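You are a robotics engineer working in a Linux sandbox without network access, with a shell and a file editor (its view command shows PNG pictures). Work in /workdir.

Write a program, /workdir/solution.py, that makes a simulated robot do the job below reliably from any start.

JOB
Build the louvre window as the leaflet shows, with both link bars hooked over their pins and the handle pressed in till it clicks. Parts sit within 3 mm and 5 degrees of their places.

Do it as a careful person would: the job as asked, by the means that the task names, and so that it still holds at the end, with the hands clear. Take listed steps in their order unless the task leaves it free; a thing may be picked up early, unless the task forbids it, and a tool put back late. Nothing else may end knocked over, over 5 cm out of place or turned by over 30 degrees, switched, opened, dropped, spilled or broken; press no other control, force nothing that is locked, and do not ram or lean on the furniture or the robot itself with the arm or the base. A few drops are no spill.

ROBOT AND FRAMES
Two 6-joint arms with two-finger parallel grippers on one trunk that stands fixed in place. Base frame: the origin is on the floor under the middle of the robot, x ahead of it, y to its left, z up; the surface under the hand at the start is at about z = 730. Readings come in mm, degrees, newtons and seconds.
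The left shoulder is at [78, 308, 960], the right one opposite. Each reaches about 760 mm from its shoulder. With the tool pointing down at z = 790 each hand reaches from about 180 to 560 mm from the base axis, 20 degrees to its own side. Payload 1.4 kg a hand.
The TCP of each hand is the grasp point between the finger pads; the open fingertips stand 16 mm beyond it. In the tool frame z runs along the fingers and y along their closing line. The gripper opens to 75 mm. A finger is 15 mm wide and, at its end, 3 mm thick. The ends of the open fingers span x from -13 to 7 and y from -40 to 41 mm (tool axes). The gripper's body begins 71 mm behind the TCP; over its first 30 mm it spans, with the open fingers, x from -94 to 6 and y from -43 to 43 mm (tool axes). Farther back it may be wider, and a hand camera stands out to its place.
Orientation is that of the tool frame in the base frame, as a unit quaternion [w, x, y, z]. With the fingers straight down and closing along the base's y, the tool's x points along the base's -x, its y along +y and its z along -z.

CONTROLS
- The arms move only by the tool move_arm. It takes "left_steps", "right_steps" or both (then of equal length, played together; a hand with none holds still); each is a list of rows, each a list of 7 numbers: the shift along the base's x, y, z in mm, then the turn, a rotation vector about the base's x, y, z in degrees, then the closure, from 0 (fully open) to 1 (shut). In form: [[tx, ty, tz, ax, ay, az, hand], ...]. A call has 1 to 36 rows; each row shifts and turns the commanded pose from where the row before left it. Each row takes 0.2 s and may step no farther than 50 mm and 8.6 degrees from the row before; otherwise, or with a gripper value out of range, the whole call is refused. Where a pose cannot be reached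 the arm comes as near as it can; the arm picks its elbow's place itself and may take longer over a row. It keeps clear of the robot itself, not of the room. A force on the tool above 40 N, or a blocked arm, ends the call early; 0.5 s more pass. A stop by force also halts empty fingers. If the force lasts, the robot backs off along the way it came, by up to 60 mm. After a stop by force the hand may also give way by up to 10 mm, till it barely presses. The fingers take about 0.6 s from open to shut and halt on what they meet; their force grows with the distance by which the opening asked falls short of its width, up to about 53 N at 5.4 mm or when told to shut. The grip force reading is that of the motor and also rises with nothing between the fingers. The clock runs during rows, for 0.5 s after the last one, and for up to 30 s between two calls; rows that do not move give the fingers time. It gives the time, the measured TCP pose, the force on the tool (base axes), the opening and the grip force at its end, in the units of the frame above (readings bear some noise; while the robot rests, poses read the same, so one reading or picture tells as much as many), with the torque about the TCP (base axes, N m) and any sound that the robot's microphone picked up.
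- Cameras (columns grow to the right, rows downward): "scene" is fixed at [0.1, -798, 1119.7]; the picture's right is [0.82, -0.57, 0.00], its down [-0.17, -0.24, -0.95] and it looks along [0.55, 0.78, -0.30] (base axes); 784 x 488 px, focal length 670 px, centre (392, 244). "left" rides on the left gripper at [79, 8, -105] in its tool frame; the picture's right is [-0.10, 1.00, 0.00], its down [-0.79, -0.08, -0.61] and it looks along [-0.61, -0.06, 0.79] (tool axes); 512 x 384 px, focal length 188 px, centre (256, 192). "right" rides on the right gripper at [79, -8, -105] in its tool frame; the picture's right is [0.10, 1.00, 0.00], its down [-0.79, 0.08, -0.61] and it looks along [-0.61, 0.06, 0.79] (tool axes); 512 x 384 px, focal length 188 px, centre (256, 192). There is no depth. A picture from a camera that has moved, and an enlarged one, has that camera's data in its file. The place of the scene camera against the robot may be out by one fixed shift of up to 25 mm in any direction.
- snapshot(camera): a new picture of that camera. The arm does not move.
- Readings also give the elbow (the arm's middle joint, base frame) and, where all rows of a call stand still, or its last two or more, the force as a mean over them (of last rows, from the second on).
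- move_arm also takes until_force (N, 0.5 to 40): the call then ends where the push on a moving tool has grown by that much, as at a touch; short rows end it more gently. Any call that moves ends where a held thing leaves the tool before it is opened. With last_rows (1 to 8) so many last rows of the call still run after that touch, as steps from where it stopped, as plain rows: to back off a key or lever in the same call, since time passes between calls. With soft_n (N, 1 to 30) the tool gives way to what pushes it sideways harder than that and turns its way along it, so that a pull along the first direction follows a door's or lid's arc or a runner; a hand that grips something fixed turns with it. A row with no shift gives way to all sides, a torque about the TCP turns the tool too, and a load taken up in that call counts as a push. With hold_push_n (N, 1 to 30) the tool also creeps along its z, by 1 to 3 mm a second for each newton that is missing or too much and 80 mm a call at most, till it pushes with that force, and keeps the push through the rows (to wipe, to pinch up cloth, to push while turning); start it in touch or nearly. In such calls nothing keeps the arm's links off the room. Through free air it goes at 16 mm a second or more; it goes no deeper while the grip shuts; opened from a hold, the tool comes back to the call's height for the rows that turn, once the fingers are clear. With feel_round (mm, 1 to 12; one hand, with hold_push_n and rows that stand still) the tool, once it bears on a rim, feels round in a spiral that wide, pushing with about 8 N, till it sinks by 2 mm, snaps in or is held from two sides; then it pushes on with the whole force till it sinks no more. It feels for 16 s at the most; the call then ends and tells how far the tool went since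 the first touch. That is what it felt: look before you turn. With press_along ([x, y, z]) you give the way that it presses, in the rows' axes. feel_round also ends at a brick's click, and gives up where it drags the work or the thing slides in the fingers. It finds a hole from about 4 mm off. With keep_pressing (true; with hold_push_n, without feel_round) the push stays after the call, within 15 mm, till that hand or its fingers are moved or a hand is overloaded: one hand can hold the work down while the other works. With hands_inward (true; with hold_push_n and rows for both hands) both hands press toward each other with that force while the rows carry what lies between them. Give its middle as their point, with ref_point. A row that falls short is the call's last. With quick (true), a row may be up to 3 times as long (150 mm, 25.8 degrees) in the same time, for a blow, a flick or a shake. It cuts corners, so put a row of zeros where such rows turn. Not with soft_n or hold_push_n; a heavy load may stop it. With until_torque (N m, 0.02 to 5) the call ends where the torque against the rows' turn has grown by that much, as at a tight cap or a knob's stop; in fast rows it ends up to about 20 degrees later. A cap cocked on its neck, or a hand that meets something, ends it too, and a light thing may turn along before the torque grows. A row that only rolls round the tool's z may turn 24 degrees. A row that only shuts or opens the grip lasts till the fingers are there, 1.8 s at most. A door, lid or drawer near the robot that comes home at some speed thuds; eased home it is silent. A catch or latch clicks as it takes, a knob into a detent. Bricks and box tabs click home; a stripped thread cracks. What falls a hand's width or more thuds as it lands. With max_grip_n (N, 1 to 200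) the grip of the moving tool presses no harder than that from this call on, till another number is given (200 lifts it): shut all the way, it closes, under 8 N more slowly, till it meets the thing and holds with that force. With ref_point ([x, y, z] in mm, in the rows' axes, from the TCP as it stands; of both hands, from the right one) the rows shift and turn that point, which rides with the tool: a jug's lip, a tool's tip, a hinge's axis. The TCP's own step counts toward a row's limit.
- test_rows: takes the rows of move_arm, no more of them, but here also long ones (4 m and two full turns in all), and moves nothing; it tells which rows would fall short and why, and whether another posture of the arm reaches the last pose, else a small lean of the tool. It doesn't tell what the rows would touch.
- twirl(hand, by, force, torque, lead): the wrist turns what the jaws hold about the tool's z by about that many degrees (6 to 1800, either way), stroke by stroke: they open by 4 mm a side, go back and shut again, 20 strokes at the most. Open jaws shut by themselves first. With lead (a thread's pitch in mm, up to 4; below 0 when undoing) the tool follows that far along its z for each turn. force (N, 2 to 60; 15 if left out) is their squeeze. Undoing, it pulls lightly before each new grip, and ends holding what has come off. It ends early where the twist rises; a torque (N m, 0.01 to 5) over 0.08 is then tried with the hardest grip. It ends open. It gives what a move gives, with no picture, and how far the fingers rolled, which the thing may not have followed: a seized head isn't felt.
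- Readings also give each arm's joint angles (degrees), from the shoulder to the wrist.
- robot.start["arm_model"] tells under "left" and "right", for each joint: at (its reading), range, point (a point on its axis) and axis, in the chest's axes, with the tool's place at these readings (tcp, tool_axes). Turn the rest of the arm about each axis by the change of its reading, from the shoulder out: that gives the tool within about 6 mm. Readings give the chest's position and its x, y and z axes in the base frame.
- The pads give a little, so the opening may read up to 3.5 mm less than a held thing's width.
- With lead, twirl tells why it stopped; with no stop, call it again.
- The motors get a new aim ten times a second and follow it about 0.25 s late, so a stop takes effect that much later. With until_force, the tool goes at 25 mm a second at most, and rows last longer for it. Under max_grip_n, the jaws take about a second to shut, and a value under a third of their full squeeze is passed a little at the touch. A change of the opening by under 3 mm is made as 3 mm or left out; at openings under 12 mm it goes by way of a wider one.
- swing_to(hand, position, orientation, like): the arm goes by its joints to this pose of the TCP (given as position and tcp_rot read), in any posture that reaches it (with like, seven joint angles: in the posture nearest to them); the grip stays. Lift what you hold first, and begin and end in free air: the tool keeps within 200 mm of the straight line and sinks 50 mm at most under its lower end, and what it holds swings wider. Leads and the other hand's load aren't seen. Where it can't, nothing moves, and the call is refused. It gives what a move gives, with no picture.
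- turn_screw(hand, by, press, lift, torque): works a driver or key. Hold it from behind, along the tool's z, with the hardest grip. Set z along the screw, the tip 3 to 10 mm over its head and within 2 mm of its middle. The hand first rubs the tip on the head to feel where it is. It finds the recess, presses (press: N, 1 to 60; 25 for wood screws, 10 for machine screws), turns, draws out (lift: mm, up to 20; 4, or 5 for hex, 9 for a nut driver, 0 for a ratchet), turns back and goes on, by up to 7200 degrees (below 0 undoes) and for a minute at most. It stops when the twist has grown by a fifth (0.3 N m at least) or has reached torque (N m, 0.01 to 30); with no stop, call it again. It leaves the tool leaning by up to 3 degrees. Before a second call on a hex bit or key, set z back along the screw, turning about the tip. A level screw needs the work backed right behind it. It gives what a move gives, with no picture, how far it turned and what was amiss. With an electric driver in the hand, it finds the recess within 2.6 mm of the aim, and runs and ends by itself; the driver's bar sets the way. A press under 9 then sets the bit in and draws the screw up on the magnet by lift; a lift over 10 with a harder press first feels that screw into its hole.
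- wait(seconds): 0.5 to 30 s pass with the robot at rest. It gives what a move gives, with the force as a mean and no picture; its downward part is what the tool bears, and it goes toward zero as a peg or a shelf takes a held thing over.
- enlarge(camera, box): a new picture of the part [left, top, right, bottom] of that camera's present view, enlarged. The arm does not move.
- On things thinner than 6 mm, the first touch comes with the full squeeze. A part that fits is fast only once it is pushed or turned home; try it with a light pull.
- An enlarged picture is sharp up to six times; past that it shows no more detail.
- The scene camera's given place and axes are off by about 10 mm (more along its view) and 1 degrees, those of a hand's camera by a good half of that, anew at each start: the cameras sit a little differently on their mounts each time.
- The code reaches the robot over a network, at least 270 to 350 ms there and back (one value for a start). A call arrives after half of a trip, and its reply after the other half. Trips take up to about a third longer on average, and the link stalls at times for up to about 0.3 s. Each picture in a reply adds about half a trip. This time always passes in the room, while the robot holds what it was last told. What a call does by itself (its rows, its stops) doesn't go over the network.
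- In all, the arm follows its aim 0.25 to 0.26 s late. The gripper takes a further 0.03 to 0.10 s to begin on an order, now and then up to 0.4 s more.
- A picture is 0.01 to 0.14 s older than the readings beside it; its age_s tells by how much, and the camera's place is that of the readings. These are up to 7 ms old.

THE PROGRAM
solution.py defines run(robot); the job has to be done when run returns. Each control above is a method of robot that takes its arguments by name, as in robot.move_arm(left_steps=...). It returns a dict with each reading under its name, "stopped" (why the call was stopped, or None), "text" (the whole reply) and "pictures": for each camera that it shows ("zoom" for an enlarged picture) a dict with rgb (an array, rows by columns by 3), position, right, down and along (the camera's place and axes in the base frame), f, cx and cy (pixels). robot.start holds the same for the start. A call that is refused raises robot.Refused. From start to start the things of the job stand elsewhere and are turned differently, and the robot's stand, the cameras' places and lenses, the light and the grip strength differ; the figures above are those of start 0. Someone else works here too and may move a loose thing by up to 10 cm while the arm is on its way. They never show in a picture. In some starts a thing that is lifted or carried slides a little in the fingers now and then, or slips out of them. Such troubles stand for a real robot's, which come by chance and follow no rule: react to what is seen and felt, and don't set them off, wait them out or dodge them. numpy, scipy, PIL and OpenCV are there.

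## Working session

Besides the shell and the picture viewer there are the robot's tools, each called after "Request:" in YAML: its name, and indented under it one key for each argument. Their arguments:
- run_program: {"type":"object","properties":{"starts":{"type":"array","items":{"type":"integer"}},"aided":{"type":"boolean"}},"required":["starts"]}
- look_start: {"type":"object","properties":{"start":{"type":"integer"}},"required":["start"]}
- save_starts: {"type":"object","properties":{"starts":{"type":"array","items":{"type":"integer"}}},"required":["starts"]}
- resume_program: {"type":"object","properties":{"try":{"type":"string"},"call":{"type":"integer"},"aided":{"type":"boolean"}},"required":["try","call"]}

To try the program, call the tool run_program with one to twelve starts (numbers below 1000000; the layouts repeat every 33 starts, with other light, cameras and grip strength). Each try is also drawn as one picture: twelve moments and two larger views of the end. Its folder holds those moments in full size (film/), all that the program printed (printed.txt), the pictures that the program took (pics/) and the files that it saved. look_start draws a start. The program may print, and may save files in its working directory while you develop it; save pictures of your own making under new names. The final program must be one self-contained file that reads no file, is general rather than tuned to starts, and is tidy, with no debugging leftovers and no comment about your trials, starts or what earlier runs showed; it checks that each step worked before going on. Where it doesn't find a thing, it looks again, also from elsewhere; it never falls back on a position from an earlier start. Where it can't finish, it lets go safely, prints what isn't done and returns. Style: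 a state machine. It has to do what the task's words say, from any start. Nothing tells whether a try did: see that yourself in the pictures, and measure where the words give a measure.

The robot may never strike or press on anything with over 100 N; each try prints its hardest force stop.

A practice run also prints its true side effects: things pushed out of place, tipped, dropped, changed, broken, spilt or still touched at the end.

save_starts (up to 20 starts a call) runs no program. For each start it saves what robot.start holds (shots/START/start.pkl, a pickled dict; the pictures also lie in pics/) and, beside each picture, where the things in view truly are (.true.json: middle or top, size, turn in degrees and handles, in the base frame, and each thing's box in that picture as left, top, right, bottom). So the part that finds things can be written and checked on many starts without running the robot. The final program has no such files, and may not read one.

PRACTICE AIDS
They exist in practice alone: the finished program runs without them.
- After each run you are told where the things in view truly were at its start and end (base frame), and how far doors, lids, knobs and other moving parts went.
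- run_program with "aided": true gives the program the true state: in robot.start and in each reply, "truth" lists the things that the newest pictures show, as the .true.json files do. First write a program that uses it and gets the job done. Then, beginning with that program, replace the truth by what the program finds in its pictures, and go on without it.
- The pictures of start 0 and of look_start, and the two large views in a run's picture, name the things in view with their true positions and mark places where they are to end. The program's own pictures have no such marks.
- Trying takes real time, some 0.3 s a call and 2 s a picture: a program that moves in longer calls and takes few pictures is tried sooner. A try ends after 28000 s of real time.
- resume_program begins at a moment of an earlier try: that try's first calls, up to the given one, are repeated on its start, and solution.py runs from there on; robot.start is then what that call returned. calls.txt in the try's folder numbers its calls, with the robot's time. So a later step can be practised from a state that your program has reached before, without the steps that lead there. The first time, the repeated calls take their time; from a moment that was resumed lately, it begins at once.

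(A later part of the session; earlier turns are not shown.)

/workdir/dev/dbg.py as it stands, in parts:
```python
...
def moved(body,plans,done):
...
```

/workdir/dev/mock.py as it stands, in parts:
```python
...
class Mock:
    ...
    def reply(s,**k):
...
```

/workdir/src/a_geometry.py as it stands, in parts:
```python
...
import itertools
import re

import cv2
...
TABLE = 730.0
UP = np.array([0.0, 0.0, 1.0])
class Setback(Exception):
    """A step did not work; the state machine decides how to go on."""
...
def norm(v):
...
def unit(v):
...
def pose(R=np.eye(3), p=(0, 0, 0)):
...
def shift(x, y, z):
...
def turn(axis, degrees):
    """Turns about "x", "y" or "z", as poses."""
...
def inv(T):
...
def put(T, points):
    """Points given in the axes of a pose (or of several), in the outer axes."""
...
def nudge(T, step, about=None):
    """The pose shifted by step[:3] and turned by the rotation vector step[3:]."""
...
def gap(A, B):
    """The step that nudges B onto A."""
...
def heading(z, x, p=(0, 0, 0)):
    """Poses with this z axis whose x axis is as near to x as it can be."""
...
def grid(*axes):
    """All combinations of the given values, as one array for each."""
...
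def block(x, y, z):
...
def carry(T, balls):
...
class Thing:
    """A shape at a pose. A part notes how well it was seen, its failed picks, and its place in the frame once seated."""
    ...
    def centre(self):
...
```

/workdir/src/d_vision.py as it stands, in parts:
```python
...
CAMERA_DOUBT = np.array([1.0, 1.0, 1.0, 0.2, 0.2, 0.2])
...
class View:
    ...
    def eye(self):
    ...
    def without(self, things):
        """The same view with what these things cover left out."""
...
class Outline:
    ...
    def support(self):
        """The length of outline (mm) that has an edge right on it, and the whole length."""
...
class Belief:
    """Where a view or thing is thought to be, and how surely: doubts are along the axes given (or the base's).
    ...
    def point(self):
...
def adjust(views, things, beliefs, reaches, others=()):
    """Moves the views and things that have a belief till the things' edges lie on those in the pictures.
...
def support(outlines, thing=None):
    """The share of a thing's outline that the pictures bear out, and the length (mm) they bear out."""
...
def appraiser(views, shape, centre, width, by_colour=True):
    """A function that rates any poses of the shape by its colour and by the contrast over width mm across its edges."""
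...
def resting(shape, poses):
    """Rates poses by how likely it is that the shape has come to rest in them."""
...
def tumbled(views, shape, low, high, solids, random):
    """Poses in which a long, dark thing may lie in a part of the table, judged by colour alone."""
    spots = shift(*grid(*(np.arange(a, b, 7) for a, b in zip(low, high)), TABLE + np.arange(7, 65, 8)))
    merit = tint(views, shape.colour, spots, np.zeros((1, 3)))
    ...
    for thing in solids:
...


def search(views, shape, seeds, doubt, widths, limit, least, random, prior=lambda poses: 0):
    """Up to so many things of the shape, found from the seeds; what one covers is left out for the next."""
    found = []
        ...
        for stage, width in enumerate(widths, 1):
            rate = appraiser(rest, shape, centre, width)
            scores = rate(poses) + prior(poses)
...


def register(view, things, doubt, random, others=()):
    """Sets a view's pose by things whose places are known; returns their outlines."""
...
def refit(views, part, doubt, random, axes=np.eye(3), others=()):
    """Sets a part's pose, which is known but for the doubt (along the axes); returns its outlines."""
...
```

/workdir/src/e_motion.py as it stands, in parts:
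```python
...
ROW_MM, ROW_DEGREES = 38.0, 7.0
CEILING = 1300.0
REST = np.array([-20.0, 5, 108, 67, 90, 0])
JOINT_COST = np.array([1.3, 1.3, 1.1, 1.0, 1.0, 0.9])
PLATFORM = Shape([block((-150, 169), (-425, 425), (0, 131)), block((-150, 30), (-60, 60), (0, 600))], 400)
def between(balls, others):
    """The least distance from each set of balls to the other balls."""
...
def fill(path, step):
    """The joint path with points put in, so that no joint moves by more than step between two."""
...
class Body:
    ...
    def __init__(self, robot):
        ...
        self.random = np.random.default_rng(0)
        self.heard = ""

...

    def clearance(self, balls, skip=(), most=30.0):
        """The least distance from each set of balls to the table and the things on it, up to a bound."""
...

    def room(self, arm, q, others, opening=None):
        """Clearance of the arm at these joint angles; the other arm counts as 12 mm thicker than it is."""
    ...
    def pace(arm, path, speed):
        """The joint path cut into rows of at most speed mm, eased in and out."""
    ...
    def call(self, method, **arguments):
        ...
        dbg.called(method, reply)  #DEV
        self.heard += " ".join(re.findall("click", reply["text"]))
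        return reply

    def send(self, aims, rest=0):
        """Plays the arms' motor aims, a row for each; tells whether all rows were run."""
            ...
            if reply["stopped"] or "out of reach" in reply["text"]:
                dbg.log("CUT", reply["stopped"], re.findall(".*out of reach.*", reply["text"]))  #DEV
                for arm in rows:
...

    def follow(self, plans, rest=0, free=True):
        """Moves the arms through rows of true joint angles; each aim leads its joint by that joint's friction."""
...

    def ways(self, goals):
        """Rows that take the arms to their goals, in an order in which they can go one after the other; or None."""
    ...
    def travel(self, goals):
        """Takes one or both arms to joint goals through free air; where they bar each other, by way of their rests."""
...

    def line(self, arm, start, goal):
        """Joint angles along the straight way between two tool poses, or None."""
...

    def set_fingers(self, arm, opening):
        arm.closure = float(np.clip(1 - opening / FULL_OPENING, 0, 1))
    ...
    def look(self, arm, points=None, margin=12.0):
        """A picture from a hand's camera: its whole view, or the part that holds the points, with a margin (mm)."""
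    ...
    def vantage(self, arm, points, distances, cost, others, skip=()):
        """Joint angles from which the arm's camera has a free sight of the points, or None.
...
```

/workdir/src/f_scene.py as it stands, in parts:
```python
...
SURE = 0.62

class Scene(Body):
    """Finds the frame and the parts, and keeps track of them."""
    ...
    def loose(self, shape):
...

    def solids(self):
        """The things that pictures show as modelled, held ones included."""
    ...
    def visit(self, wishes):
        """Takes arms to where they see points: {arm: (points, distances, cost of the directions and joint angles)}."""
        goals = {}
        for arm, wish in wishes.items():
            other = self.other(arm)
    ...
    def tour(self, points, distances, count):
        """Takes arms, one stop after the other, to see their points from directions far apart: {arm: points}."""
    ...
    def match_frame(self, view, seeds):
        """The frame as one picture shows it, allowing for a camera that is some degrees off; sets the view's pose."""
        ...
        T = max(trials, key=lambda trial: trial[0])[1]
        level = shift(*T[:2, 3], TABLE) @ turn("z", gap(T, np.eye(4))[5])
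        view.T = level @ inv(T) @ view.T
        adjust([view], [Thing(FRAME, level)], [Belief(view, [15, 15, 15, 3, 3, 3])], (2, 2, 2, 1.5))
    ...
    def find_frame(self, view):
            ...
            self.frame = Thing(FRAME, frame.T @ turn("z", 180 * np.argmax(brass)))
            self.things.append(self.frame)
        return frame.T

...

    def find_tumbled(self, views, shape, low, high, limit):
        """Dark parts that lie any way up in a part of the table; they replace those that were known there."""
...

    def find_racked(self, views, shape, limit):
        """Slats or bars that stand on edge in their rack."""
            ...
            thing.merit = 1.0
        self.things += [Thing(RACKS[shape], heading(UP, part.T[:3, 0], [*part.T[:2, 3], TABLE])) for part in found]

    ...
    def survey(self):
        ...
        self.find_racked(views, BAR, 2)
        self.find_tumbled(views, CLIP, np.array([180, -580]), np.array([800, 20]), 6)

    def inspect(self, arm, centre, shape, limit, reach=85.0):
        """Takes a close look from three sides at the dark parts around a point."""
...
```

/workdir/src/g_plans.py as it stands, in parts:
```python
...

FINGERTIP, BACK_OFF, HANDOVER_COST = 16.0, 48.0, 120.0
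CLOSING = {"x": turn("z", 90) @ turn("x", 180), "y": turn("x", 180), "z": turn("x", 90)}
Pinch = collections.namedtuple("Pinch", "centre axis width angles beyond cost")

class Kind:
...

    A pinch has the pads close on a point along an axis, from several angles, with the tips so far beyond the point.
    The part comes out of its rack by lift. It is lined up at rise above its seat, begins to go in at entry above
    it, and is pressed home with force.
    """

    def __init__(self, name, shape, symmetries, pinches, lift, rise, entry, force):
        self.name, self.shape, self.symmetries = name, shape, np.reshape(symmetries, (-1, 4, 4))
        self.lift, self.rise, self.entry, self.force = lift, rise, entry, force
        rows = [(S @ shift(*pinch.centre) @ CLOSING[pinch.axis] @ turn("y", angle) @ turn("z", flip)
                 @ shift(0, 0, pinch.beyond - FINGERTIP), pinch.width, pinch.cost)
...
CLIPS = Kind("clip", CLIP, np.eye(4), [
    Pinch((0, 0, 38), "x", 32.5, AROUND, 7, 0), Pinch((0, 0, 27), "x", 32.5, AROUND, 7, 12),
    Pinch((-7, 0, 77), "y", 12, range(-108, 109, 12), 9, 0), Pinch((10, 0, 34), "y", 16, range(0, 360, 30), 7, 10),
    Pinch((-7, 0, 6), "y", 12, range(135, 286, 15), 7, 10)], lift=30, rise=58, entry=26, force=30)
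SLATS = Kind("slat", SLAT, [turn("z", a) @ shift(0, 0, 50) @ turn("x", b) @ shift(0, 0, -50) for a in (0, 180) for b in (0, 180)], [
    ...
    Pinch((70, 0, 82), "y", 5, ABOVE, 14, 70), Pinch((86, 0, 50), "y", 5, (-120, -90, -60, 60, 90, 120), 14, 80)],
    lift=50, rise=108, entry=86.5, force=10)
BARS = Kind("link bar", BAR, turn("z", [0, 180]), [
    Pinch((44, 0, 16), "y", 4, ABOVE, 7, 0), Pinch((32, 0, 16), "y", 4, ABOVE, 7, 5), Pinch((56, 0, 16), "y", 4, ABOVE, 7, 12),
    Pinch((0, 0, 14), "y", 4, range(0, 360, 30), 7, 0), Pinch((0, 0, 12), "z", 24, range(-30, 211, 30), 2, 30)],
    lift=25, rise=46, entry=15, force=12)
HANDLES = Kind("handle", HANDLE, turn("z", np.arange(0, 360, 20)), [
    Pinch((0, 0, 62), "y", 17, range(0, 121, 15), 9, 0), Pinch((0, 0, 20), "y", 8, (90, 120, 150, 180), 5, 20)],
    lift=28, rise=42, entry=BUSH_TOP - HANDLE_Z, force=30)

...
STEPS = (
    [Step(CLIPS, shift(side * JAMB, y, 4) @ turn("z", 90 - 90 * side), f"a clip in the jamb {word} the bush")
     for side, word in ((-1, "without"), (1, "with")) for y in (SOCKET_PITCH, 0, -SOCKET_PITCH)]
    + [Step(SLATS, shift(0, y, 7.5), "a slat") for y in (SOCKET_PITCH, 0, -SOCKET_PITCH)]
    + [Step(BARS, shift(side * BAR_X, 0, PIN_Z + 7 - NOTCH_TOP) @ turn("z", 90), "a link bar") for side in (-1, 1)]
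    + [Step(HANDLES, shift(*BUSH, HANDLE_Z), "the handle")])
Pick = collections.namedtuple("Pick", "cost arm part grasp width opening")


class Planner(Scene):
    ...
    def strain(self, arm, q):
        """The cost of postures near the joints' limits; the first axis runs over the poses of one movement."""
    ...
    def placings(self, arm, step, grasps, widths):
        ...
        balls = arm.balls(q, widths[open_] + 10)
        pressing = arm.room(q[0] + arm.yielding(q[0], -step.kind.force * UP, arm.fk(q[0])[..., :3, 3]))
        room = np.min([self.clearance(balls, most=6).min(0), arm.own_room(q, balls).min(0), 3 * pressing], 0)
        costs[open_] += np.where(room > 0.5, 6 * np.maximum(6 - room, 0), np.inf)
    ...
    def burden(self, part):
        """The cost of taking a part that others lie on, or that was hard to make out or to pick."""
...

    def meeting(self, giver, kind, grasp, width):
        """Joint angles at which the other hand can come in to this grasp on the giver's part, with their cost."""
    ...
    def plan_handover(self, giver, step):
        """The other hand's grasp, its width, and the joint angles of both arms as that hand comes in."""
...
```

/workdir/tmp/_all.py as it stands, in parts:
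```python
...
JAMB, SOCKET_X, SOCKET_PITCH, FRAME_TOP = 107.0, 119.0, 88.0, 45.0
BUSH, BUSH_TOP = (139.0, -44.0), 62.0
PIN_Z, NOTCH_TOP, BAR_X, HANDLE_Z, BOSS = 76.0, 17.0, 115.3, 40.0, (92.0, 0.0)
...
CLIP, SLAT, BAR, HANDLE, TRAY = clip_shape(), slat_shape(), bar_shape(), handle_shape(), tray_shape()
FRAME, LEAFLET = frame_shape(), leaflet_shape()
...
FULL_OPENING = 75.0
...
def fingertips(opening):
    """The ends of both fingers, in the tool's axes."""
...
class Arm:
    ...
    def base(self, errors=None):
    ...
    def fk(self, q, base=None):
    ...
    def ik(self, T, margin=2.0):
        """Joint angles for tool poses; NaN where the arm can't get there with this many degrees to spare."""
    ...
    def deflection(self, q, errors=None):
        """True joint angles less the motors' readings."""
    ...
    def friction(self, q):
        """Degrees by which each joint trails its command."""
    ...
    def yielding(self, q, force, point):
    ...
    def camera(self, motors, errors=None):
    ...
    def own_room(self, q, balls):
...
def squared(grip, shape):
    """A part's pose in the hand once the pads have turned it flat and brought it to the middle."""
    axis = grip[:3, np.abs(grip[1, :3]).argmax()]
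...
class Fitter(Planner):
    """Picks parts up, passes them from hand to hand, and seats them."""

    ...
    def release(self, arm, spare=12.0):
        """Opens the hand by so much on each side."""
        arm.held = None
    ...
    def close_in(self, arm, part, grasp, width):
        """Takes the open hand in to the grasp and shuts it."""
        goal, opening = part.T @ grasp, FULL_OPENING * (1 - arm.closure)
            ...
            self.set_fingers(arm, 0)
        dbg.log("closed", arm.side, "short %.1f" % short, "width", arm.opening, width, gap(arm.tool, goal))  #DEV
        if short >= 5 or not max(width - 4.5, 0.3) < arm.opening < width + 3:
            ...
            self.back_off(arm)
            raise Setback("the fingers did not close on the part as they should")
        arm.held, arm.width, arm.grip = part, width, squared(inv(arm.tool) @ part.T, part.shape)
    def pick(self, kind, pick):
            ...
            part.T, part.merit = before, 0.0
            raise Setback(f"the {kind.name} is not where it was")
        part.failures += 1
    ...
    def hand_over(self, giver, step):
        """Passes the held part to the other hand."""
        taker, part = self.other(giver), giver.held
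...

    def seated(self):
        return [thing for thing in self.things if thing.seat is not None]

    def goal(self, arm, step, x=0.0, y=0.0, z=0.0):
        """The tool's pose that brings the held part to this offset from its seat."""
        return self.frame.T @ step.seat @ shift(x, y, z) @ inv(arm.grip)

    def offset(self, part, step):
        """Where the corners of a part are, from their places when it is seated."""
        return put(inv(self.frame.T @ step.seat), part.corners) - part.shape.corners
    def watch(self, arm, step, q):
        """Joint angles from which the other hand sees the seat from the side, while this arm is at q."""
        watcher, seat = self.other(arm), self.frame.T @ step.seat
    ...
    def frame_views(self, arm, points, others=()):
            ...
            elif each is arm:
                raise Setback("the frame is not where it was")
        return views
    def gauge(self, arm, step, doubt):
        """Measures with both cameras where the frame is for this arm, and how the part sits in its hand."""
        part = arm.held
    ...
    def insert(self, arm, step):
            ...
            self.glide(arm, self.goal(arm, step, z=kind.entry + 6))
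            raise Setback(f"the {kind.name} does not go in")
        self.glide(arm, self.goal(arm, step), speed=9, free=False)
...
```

View /workdir/tmp/s1.png

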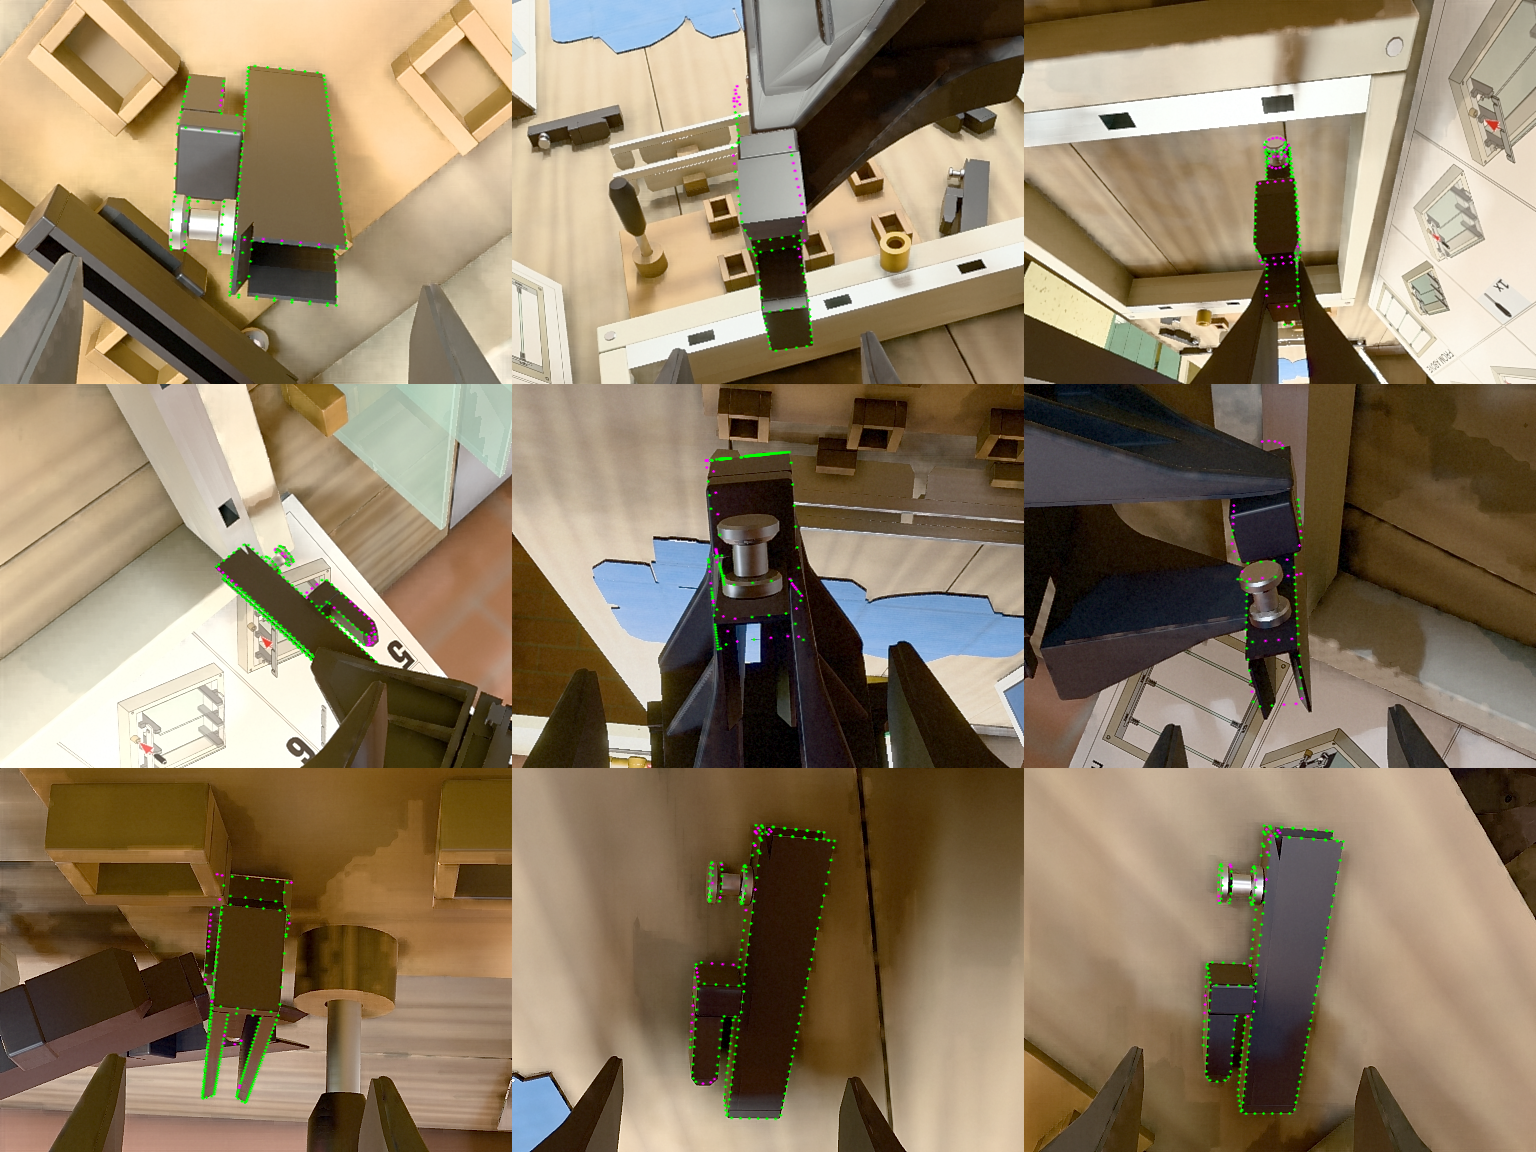

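```bash
cd /workdir && python - <<'E'
import sys; sys.path.insert(0,'tmp'); from ed import *
# ---- motion
cut('e_motion.py','    def follow(self, plans','    def ways(','''    def follow(self, plans, rest=0, trust=0.35):
        """Moves the arms through rows of true joint angles; each aim leads its joint by that joint's friction.

        In free air, a joint that slid to its end tells where its aim really is; trust is the share taken over.
        """
        aims, ends = {}, {}
        for arm, rows in plans.items():
            motors, aim, slid, aims[arm] = arm.motors, arm.aim, np.zeros(6), []
            for q in rows:
                step = q - arm.deflection(q) - motors
                onward = step * slid > 0
                moves = onward | (np.abs(step) > LEAST_STEP)
                slid = np.where(moves, slid * onward + step, slid)
                motors = motors + step * moves
                aim = np.where(moves, motors + arm.friction(q) * np.sign(step), aim)
                aims[arm].append(aim)
            ends[arm] = motors, np.abs(slid) > 0.25
        done = self.send({arm: np.array(series) for arm, series in aims.items()}, rest)
        dbg.moved(self, plans, done)  #DEV
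        if not done:
            raise Setback("an arm was stopped on its way")
        for arm, (motors, telling) in ends.items():
            arm.aim = arm.aim + trust * np.clip(arm.motors - motors, -1.5, 1.5) * telling

''')
sub('e_motion.py','CEILING = 1300.0\n','CEILING = 1300.0\nLEAST_STEP = np.array([0.08, 0.1, 0.1, 0.15, 0.2, 0.2])\n')
cut('e_motion.py','    def line(self, arm','    def set_fingers(','''    def line(self, arm, *poses):
        """Joint angles along straight lines through tool poses."""
        lines = []
        for start, goal in zip(poses, poses[1:]):
            step = gap(goal, start)
            count = int(max(norm(step[:3]) / 6, norm(step[3:]) / 3)) + 2
            lines.append(arm.ik(nudge(start, np.linspace(0, 1, count)[:, None] * step), margin=-1.5))
        if np.isnan(np.vstack(lines)).any():
            raise Setback(f"the {arm.side} hand can't go straight to where it should")
        return np.vstack(lines)

    def glide(self, arm, *goals, speed=15.0, trust=0.35):
        """Moves the tool along straight lines through the poses."""
        self.follow({arm: self.pace(arm, self.line(arm, arm.tool, *goals), speed)}, trust=trust)

    def settle(self, arm, goal, way, within, points=np.zeros((1, 3))):
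        """Comes to a pose in free air along a way, with all joints sliding to the last.

        It tries again while points that ride with the tool miss their places.
        """
        q, before = self.line(arm, goal, shift(*(-8 * way)) @ goal)[[0, -1]]
        run_up = np.copysign(np.maximum(np.abs(before - q), 0.5), before - q + 0.05)
        for _ in range(4):
            rows = self.pace(arm, self.line(arm, arm.tool, arm.fk(q + run_up)), 15)
            self.follow({arm: np.vstack([rows, q + np.outer([0.65, 0.35, 0.12, 0], run_up)])}, trust=0.65)
            miss = put(arm.tool, points) - put(goal, points)
            if norm(miss - 0.65 * np.outer(miss @ way, way)).max() < within:
                return

    def bear_down(self, arm, goal, force, point):
        """Moves to a pose while pushing down with a force at a point, and eases off again."""
        q = self.pace(arm, self.line(arm, arm.tool, goal), 10)
        leads = arm.yielding(q, -force * UP, put(arm.fk(q) @ inv(arm.tool), point))
        rising = np.linspace(arm.q, q[0] + leads[0], 3 + int(force / 5))[1:]
        self.follow({arm: np.vstack([rising, q + leads])}, rest=1, trust=0)
        self.send({arm: np.linspace(arm.aim, arm.motors, 3 + int(force / 10))[1:]})

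''')
cut('e_motion.py','    def clearance(self, balls','    def room(self','''    def apart(self, balls, skip=(), most=30.0):
        """The least distance from each set of balls to the things on the table, up to a bound."""
        return np.min([thing.clearance(balls, most) for thing in self.things if thing not in skip], 0)

    def clearance(self, balls, skip=(), most=30.0):
        """The same, with the table and the cloths that hang above it."""
        room = np.minimum(balls[..., 2] - balls[..., 3] - TABLE, CEILING - balls[..., 2] - balls[..., 3]).min(-1)
        return np.minimum(room, self.apart(balls, skip, most))

''')
sub('e_motion.py','''        self.heard += " ".join(re.findall("click", reply["text"]))
''','''        self.clicks += "click" in reply["text"]
''')
sub('e_motion.py','self.heard = ""','self.clicks = 0')
sub('e_motion.py','''re.findall(".*out of reach.*", reply["text"]))''','''[l for l in reply["text"].splitlines() if "out of reach" in l])''')
sub('a_geometry.py','import re\n','')
# ---- vision
sub('d_vision.py','''def search(views, shape, seeds, doubt, widths, limit, least, random, prior=lambda poses: 0):''','''def strewn(shape, low, high, random, count=120000):
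    """Poses in which a flat thing may stand, lie or lean in a part of the table."""
    leaning = random.random(count) < 0.4
    roll = np.where(leaning, random.uniform(0, 180, count), random.choice([0, 90, 90], count))
    poses = (shift(*random.uniform(low, high, (count, 2)).T, 0) @ turn("z", random.uniform(0, 360, count))
             @ turn("y", leaning * random.normal(0, 12, count)) @ turn("x", roll) @ shift(*-shape.centre))
    height = np.where(roll == 0, 6, random.choice([0, 0, 0, FRAME_TOP], count))
    return shift(0, 0, TABLE + height - put(poses, shape.corners)[..., 2].min(1)) @ poses


def search(views, shape, seeds, doubt, widths, limit, least, random, prior=lambda poses: 0, by_colour=True):''')
sub('d_vision.py','rate = appraiser(rest, shape, centre, width)','rate = appraiser(rest, shape, centre, width, by_colour)')
sub('d_vision.py','TABLE + np.arange(7, 65, 8)','TABLE + np.arange(7, 72, 8)')
# ---- scene
cut('f_scene.py','    def find_tumbled(','    def find_racked(','''    def find_strays(self, views, shape, low, high, limit):
        """Parts that lie any way up in a part of the table; they replace those that were known there."""
        old = [part for part in self.loose(shape) if (low < part.centre[:2]).all() and (part.centre[:2] < high).all()]
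        self.things = [thing for thing in self.things if thing not in old]
        known = [thing for thing in self.solids() if thing.shape.colour in (shape.colour, "pale") or thing.shape is PLATFORM]
        rest = [view.without(known) for view in views]
        if shape.colour == "dark":
            seeds, widths = tumbled(rest, shape, low, high, self.solids(), self.random), (3, 1.5)
        else:
            seeds, widths = strewn(shape, low, high, self.random), (5, 2.5, 1.2)
        found = search(rest, shape, seeds, [10, 10, 8, 20, 20, 20], widths, limit + 1, 0.45, self.random,
                       lambda poses: resting(shape, poses), by_colour=shape is not BAR)
        beliefs = [Belief(view, CAMERA_DOUBT) for view in views] + [Belief(part, [3, 3, 3, 8, 8, 8]) for part in found]
        outlines = adjust(views, found, beliefs, (2, 2, 1.5, 1.5), self.solids())
        for part in found:
            part.merit = support(outlines, part)[0] * min(1, support(outlines, part)[1] / (6 * shape.radius))
            part.failures = max((other.failures for other in old if norm(other.centre - part.centre) < 30), default=0)
            dbg.log("stray", part.centre, "%.2f %.2f %d" % (part.score, *support(outlines, part)), part.T[2, :3])  #DEV
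        self.things += sorted((part for part in found if part.merit > 0.4), key=lambda part: -part.merit)[:limit]
        dbg.fit("strays", outlines, None, None)  #DEV

''')
sub('f_scene.py','self.find_tumbled(views, CLIP','self.find_strays(views, CLIP')
cut('f_scene.py','    def inspect(',None,'''    def inspect(self, shape, centre, reach, limit):
        """Looks from three sides for parts of a shape around a point on the table."""
        arm = self.left if centre[1] > 60 else self.right
        points = block((-reach, reach), (-reach, reach), [0]) + [*centre[:2], TABLE + 15]
        views = [self.look(arm, points) for _ in self.tour({arm: points}, (130 + reach, 210 + reach), 3)]
        self.find_strays(views, shape, centre[:2] - reach, centre[:2] + reach, limit)

    def relocate_frame(self):
        """Finds the frame again after it has been moved, with all that is seated in it."""
        points = put(self.frame.T, block((-200, 200), (-200, 200), [FRAME_TOP]))
        x, y, yaw = grid(np.arange(-120, 121, 8), np.arange(-120, 121, 8), np.arange(-40, 41, 4))
        for arm in self.arms:
            for _ in self.tour({arm: points}, (380, 460), 2):
                view = self.look(arm)
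                level = self.match_frame(view, self.frame.T @ shift(x, y, 0) @ turn("z", yaw))
                T = arm.camera(arm.motors) @ inv(view.T) @ level
                if support(adjust([view], [Thing(FRAME, level)], [], (2,)))[0] > 0.5:
                    self.move_frame(levelled(T))
                    self.frame.merit = 1.0
                    return
        raise Setback("the frame can't be found again")
''')
sub('f_scene.py','''    def solids(self):''','''    def seated(self):
        return [thing for thing in self.things if thing.seat is not None]

    def move_frame(self, T):
        self.frame.T = T
        for part in self.seated():
            part.T = T @ part.seat

    def solids(self):''')
sub('f_scene.py','''class Scene(Body):''','''def levelled(T):
    """The nearest pose that stands flat on the table."""
    return heading(UP, T[:3, 0], [*T[:2, 3], TABLE])


class Scene(Body):''')
sub('f_scene.py','''        level = shift(*T[:2, 3], TABLE) @ turn("z", gap(T, np.eye(4))[5])
''','''        level = levelled(T)
''')
sub('f_scene.py','heading(UP, part.T[:3, 0], [*part.T[:2, 3], TABLE])','levelled(part.T)')
sub('f_scene.py','''            self.things.append(self.frame)
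''','''            self.frame.merit = 1.0
            self.things.append(self.frame)
''')
sub('f_scene.py','''        goals = {}
        for arm, wish in wishes.items():''','''        goals = {arm: REST for arm in self.arms if arm not in wishes}
        for arm, wish in wishes.items():''')
# ---- plans
cut('g_plans.py','''    A pinch has the pads''','''        rows = [(S @''','''    A pinch has the pads close on a point along an axis, from several angles, with the tips so far beyond the point.
    The part comes out of its rack by lift. It is measured at rise above its seat, and its tips begin to go in at
    entry above it. Its twins are poses that look much like it.
    """

    def __init__(self, name, shape, symmetries, pinches, lift, rise, entry, tips, twins=()):
        self.name, self.shape, self.symmetries = name, shape, np.reshape(symmetries, (-1, 4, 4))
        self.lift, self.rise, self.entry, self.tips, self.twins = lift, rise, entry, np.array(tips, float), twins
''')
sub('g_plans.py','lift=30, rise=58, entry=26, force=30)','''lift=30, rise=58, entry=26, tips=[(12, 0, 14)],
    twins=[shift(x, 0, 45) @ turn(axis, 180) @ shift(-x, 0, -45) for axis, x in (("x", 0), ("y", -7), ("z", -7))])''')
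sub('g_plans.py','lift=50, rise=108, entry=86.5, force=10)','lift=50, rise=108, entry=86, tips=[(-105, 0, 0), (105, 0, 0)])')
sub('g_plans.py','lift=25, rise=46, entry=15, force=12)','lift=25, rise=46, entry=19, tips=[(-SOCKET_PITCH, 0, 0), (SOCKET_PITCH, 0, 0)])')
sub('g_plans.py','entry=BUSH_TOP - HANDLE_Z, force=30)','entry=BUSH_TOP - HANDLE_Z, tips=[(0, 0, 0)])')
sub('g_plans.py','shift(side * JAMB, y, 4)','shift(side * JAMB, y, 5)')
sub('g_plans.py','shift(0, y, 7.5)','shift(0, y, 9)')
sub('g_plans.py','PIN_Z + 7 - NOTCH_TOP','PIN_Z + 8 - NOTCH_TOP')
sub('g_plans.py','''        pressing = arm.room(q[0] + arm.yielding(q[0], -step.kind.force * UP, arm.fk(q[0])[..., :3, 3]))
''','''        force = FIRM_PRESS if step.kind is HANDLES else LIGHT_PRESS
        pressing = arm.room(q[0] + arm.yielding(q[0], -force * UP, arm.fk(q[0])[..., :3, 3]))
''')
sub('g_plans.py','''FINGERTIP, BACK_OFF, HANDOVER_COST = 16.0, 48.0, 120.0
''','''FINGERTIP, BACK_OFF, HANDOVER_COST = 16.0, 48.0, 120.0
LIGHT_PRESS, FIRM_PRESS = 7.0, 35.0
''')
sub('g_plans.py','''Pick = collections.namedtuple("Pick", "cost arm part grasp width opening")
''','''Pick = collections.namedtuple("Pick", "cost arm part grasp width opening")
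Drag = collections.namedtuple("Drag", "cost arm part tool way")
''')
sub('g_plans.py','''    def meeting(self, giver''','''    def comfort(self, arm, balls, skip):
        """The cost of leaving a part's balls at places where they are hemmed in or hard to reach."""
        x, y, _ = np.moveaxis(balls[..., :3].mean(-2), -1, 0)
        far = np.hypot(x - arm.base()[0, 3], y - arm.base()[1, 3]) - 480
        return 4 * (35 - self.apart(balls, skip, 35)) + np.maximum([far, 270 - x, (-400 - y) / 2], 0).sum(0)

    def plan_drag(self, arm, part, count=1500):
        """The best way to drag a part into the open, with the shut fingertips on top of it; or None."""
        length, angle = grid((45, 80, 120, 170), np.arange(0, 360, 10))
        ways, soft = put(turn("z", angle) @ shift(length, 0, 0), np.zeros(3)), [part, *self.loose(CLIP)]
        swept = carry(pose(p=np.multiply.outer(np.linspace(0.1, 1, 10), ways) + 1.5 * UP), part.balls)
        efforts = (self.comfort(arm, swept[-1], [part]) + 0.15 * length + 25 * np.maximum(-self.apart(swept, soft, 1), 0).max(0)
                   + self.random.uniform(0, 30 * part.failures, len(ways)))
        way = self.random.choice(np.argsort(efforts)[:30], count)
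        balls = part.balls[self.random.integers(len(part.balls), size=count)]
        tips = balls[:, :3] + balls[:, 3:] * UP
        fingers = np.c_[self.random.normal(0, 0.6, (count, 2)), -np.ones(count)]
        tools = heading(fingers, self.random.normal(size=(count, 3)), tips) @ shift(0, 0, -FINGERTIP)
        q = arm.ik(np.array([shift(0, 0, 35) @ tools, *(pose(p=k * ways[way] + 3 * UP) @ tools for k in np.linspace(0, 1, 5))]))
        costs = efforts[way] + self.strain(arm, q) + 80 * (1 + tools[:, 2, 2]) + norm(balls[:, :3] - part.centre)
        for k in np.argsort(costs)[:min(300, np.isfinite(costs).sum())]:
            hand = arm.balls(q[:, k], 0.0)
            if min(self.clearance(hand, soft).min() - 2, self.apart(hand[:2]).min(), arm.own_room(q[:, k], hand).min()) > 0:
                return Drag(costs[k] + self.burden(part), arm, part, tools[k], ways[way[k]])
        return None

    def plan_lay_down(self, arm, count=40000):
        """A tool pose at which the held part touches a free part of the table and lies as low as it can."""
        part = arm.held
        parts = pose(Rotation.random(count, self.random).as_matrix()) @ shift(*-part.shape.centre)
        balls = carry(parts, part.shape.balls[::len(part.shape.balls) // 40 + 1])
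        heights = -(balls[..., 2] - balls[..., 3]).min(1)
        x, y = self.random.uniform([230, -480], [620, 480], (count, 2)).T
        tools = shift(x, y, TABLE + heights) @ parts @ inv(arm.grip)
        q = arm.ik(shift(0, 0, [[0], [45]]) @ tools)
        costs = self.strain(arm, q) + 4 * heights
        best = np.argsort(costs)[:min(600, np.isfinite(costs).sum())]
        costs = costs[best] + self.comfort(arm, carry(tools[best] @ arm.grip, part.shape.balls), [])
        for k in best[np.argsort(costs)]:
            hand = self.balls(arm, q[:, k], arm.width + 16, load=False)
            if min(self.clearance(hand).min(), arm.own_room(q[:, k], hand).min()) > 2:
                return tools[k]
        raise Setback("there is no free place on the table")

    def meeting(self, giver''')
E
cat > src/h_skills.py <<'E'


# ---------------------------------------------------------------- handling parts

ON_TABLE = np.array([3, 3, 2.5, 2.5, 2.5, 3])
IN_HAND = np.array([4, 0.7, 4, 0.8, 5, 0.8])
IN_SEAT = np.array([1.5, 1.5, 3, 2, 2, 2])
HOVER = 5.0
PECKS = ((0, 0), (0, 1.5), (0, -1.5), (1.3, 0), (-1.3, 0))


def squared(grip, shape):
    """A part's pose in the hand once the pads have turned it flat and brought it to the middle."""
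    axis = grip[:3, np.abs(grip[1, :3]).argmax()]
    spin = Rotation.align_vectors([[0, np.sign(axis[1]), 0]], [axis])[0].as_rotvec(degrees=True)
    grip = nudge(grip, [0, 0, 0, *spin], np.array([0, 0, 9.0]))
    return shift(0, -put(grip, shape.centre)[1], 0) @ grip


class Fitter(Planner):
    """Picks parts up, passes them from hand to hand, and seats them."""

    def reach(self, arm, tool):
        """Takes the hand to a pose in free air; the other arm steps aside if it is in the way."""
        other, q = self.other(arm), self.line(arm, tool, tool)[0]
        if between(self.balls(arm, fill([arm.q, q], 12)), self.balls(other)).min() < 60:
            self.travel({other: REST, arm: q})
        else:
            self.travel({arm: q})

    def back_off(self, arm, distance=BACK_OFF):
        """Draws the hand back along its fingers, as far as the arm can."""
        tools = arm.tool @ shift(0, 0, -np.linspace(0, distance, 9))
        self.glide(arm, tools[np.isfinite(arm.ik(tools, margin=-1.5)[:, 0]).cumprod().sum() - 1], speed=20)

    def lift_clear(self, arm, least=0.0):
        """Lifts the hand straight up till it and its load are clear of all things, or as far as the arm can."""
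        heights = np.arange(least, 130, 10)
        q = arm.ik(shift(0, 0, heights) @ arm.tool, margin=-1)
        q = q[:np.isfinite(q[:, 0]).cumprod().sum()]
        height = heights[np.minimum(self.clearance(self.balls(arm, q)), 12).argmax()] if len(q) else 0
        if height:
            self.glide(arm, shift(0, 0, height) @ arm.tool, speed=12)

    def release(self, arm, spare=12.0):
        """Opens the hand by so much on each side."""
        arm.held = None
        self.set_fingers(arm, arm.opening + 2 * spare)

    def make_out(self, views, part, twins, doubt, axes=np.eye(3)):
        """Sets a part's pose by the views, if need be turned to a twin's; returns how well they bear it out."""
        start, trials = part.T, []
        for k, twin in enumerate([np.eye(4), *twins]):
            part.T = start @ twin
            outlines = refit(views, part, doubt, self.random, axes, self.solids())
            share, length = support(outlines)
            trials.append((share * min(length / 100, 1) - 0.04 * bool(k), part.T, outlines))
            if trials[0][0] > 0.8:
                break
        share, part.T, outlines = max(trials, key=lambda trial: trial[0])
        dbg.fit("part %s" % np.round([100 * t[0] for t in trials]), outlines, part, start, self.frame if len(views) > 1 else None)  #DEV
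        return share

    def close_in(self, arm, part, grasp, width):
        """Takes the open hand in to the grasp and shuts it."""
        goal, opening = part.T @ grasp, FULL_OPENING * (1 - arm.closure)
        self.settle(arm, goal @ shift(0, 0, -20), goal[:3, 2], within=1.8)
        self.glide(arm, goal, speed=8, trust=0)
        short = -put(inv(goal), arm.tool[:3, 3])[2]
        if short < 6:
            self.set_fingers(arm, 0)
        dbg.log("closed", arm.side, "short %.1f" % short, "width", arm.opening, width, gap(arm.tool, goal))  #DEV
        if short >= 6 or not max(width - 4.5, 1.5) < arm.opening < width + 3:
            self.set_fingers(arm, opening)
            self.back_off(arm)
            raise Setback("the fingers did not close on the part as they should")
        arm.held, arm.width, arm.grip = part, width, squared(inv(arm.tool) @ part.T, part.shape)

    def pick(self, kind, pick):
        """Picks a loose part up, after a last look from just in front of it; tells whether it lay as planned."""
        arm, part, planned = pick.arm, pick.part, pick.part.T
        part.failures += 1
        arm.closure = 1 - pick.opening / FULL_OPENING
        self.reach(arm, part.T @ pick.grasp @ shift(0, 0, -BACK_OFF))
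        part.merit = self.make_out([self.look(arm, part.corners)], part, kind.twins, ON_TABLE)
        if part.merit < SURE:
            part.T, part.merit = planned, 0.0
            raise Setback(f"the {kind.name} is not where it was")
        if norm(gap(part.T @ pick.grasp, planned @ pick.grasp)) > 14:
            return False
        part.merit = 0.0
        self.close_in(arm, part, pick.grasp, pick.width)
        self.things.remove(part)
        part.failures = 0
        self.lift_clear(arm, kind.lift)
        return True

    def drag(self, drag):
        """Drags a part over the table under the shut fingertips."""
        arm, part = drag.arm, drag.part
        part.failures += 1
        arm.closure = 1.0
        self.reach(arm, shift(0, 0, 35) @ drag.tool)
        self.settle(arm, shift(0, 0, 6) @ drag.tool, -UP, within=2.0)
        self.glide(arm, drag.tool, speed=4, trust=0)
        part.T, part.merit = pose(p=drag.way / 2) @ part.T, 0.0
        self.bear_down(arm, pose(p=drag.way) @ drag.tool, 4.0, put(arm.tool, FINGERTIP * UP))
        self.lift_clear(arm, 30)

    def lay_down(self, arm):
        """Lays the held part on a free part of the table."""
        part, tool = arm.held, self.plan_lay_down(arm)
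        self.reach(arm, shift(0, 0, 45) @ tool)
        self.glide(arm, tool, speed=8, trust=0)
        self.release(arm, 8)
        part.merit = 0.0
        self.things.append(part)
        self.back_off(arm)

    def hand_over(self, giver, step):
        """Passes the held part to the other hand."""
        taker, part = self.other(giver), giver.held
        grasp, width, giving, taking = self.plan_handover(giver, step)
        taker.closure = 1 - (width + 28) / FULL_OPENING
        self.travel({giver: giving, taker: taking})
        view, felt = self.look(taker, part.corners), part.T
        doubt = np.array([3, 3, 3, 2.5, 2.5, 2.5]) * (1 + part.failures / 2)
        seen = Thing(part.shape, part.T if self.make_out([view], part, (), doubt) < SURE else part.T)
        seen = Thing(part.shape, part.T if self.share >= SURE else felt)
        self.close_in(taker, seen, grasp, width)
        taker.held = part
        self.release(giver)
        self.back_off(giver)

    # -- seating

    def goal(self, arm, step, x=0.0, y=0.0, z=0.0):
        """The tool's pose that brings the held part to this offset from its seat."""
        return self.frame.T @ step.seat @ shift(x, y, z) @ inv(arm.grip)

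    def offset(self, part, step, points):
        """Where these points of a part are, from their places when it is seated."""
        return put(inv(self.frame.T @ step.seat) @ part.T, points) - points

    def height(self, part, step):
        """How far the part's tips are above their places."""
        return self.offset(part, step, step.kind.tips)[:, 2].mean()

    def watch(self, arm, step, q):
        """Joint angles from which the other hand sees the seat from the side, while this arm is at q."""
        watcher, seat = self.other(arm), self.frame.T @ step.seat
        points = put(seat @ shift(0, 0, step.kind.entry), step.kind.shape.corners)
        side, whim = arm.fk(q)[:3, 1], self.random.normal(0, 70 * arm.held.failures, 3)
        q = self.vantage(watcher, points, (220, 400), lambda ways, _: 450 * (1 - np.abs(ways @ side)) + ways @ whim,
                         self.balls(arm, q, load=False), skip=self.seated())
        return REST if q is None else q

    def frame_views(self, arm, points):
        """Pictures of the points from this hand and the other, set by the frame and the clips in it.

        The frame's pose is then as this arm has to reckon with it.
        """
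        views = []
        for each in (arm, self.other(arm)):
            view = self.look(each, points, margin=30)
            things = [self.frame, *(part for part in self.seated() if part.shape is CLIP)]
            outlines = register(view, things, 3 * CAMERA_DOUBT, self.random, self.solids())
            share, length = support(outlines)
            dbg.fit("frame " + each.side, outlines, view, view.T_read)  #DEV
            if share > 0.5 and length > 150:
                views.append(view)
            elif each is arm:
                self.frame.merit = 0.0
                raise Setback("the frame is not where it was")
        world = arm.camera(arm.motors) @ inv(views[0].T)
        self.move_frame(world @ self.frame.T)
        for view in views:
            view.T = world @ view.T
        return views

    def gauge(self, arm, step, doubt):
        """Measures with both cameras where the frame is for this arm, and how the part sits in its hand."""
        part, kind, axes = arm.held, step.kind, arm.tool[:3, :3]
        views = self.frame_views(arm, np.vstack([part.corners, put(self.frame.T @ step.seat, part.shape.corners)]))
        share = self.make_out(views, part, (), doubt, axes)
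        if share < SURE:
            part.T = arm.tool @ arm.grip
            share = self.make_out(views, part, kind.twins, IN_HAND * [2.5, 1.5, 2.5, 1.5, 2.5, 1.5], axes)
        if share < 0.5:
            raise Setback(f"the {kind.name} can't be made out in the hand")
        arm.grip = inv(arm.tool) @ part.T

    def hover(self, arm, step, x=0.0, y=0.0):
        """Brings the part's tips to just above the way in; a clip comes from inside the frame, along the jamb."""
        inward = float(step.kind is CLIPS)
        way = (self.frame.T @ step.seat)[:3, :3] @ unit([0.4 * inward, 0, -1])
        goal = self.goal(arm, step, x - inward, y, step.kind.entry + HOVER)
        self.settle(arm, goal, way, 0.9, put(arm.grip, step.kind.tips))

    def line_up(self, arm, step):
        """Brings the held part over its seat and measures it there; tells whether it sits in the hand as planned."""
        kind, planned = step.kind, arm.grip
        above = self.goal(arm, step, -4.0 * (kind is CLIPS), 0, kind.rise)
        q = self.line(arm, above, above)[0]
        self.travel({self.other(arm): self.watch(arm, step, q), arm: q})
        self.gauge(arm, step, IN_HAND)
        if norm(gap(arm.grip, planned)[3:]) > 12:
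            return False
        for _ in range(3):
            self.hover(arm, step)
            before = self.offset(arm.held, step, kind.tips)
            self.gauge(arm, step, IN_HAND / 2)
            change = self.offset(arm.held, step, kind.tips) - before
            dbg.log("change", change.ravel(), "now", self.offset(arm.held, step, kind.tips).ravel())  #DEV
            if np.abs(change).max() < 3:
                return True
        raise Setback(f"the {kind.name} does not keep still")

    def enter(self, arm, step):
        """Lowers the lined-up part into the way in; where it meets the rim, it tries a little to each side."""
        kind, part = step.kind, arm.held
        depth = 17 if kind is BARS else 12
        for x, y in PECKS:
            miss = self.offset(part, step, kind.tips) - [x - (kind is CLIPS), y, kind.entry + HOVER]
            if norm(miss * [1, 1, 0.35]).max() > 1:
                self.hover(arm, step, x, y)
            self.glide(arm, *(self.goal(arm, step, x, y, kind.entry + z) for z in (1, -depth)), speed=4, trust=0)
            dbg.log("peck", x, y, self.offset(part, step, kind.tips).ravel(), arm.force)  #DEV
            if self.height(part, step) < kind.entry - depth + 6.5:
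                return
            self.glide(arm, self.goal(arm, step, x, y, kind.entry + HOVER + 3), speed=8)
        raise Setback(f"the {kind.name} does not go in")

    def press_home(self, arm, step):
        """Lowers the part all the way and presses on it: the handle till it clicks, the others till they are down."""
        kind, part, clicks = step.kind, arm.held, self.clicks
        self.glide(arm, self.goal(arm, step), speed=9, trust=0)
        for force in (15, 25, FIRM_PRESS, FIRM_PRESS) if kind is HANDLES else (LIGHT_PRESS, 2 * LIGHT_PRESS):
            self.bear_down(arm, self.goal(arm, step), force, put(part.T, kind.tips.mean(0)))
            dbg.log("pressed", force, self.clicks - clicks, self.offset(part, step, kind.tips).ravel(), arm.force)  #DEV
            if self.clicks > clicks if kind is HANDLES else self.height(part, step) < 3:
                return
        raise Setback(f"the {kind.name} does not go home")

    def check(self, arm, step, part):
        """Looks at a part that was let go in its seat; tells whether it sits there."""
        views = self.frame_views(arm, part.corners)
        part.T = self.frame.T @ step.seat
        part.merit = self.make_out(views, part, (), IN_SEAT)
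        miss = self.offset(part, step, part.shape.corners).mean(0)
        dbg.log("seated", step.name, "%.2f" % part.merit, miss)  #DEV
        self.move_frame(levelled(self.frame.T))
        return part.merit > 0.45 and norm(miss) < 3.5
E
python - <<'E'
import sys; sys.path.insert(0,'/workdir/tmp'); from ed import *
sub('h_skills.py','''        seen = Thing(part.shape, part.T if self.make_out([view], part, (), doubt) < SURE else part.T)
        seen = Thing(part.shape, part.T if self.share >= SURE else felt)
        self.close_in(taker, seen, grasp, width)
''','''        seen = self.make_out([view], part, (), doubt) > SURE
        self.close_in(taker, Thing(part.shape, part.T if seen else felt), grasp, width)
''')
E
```

```text
(no output)
```

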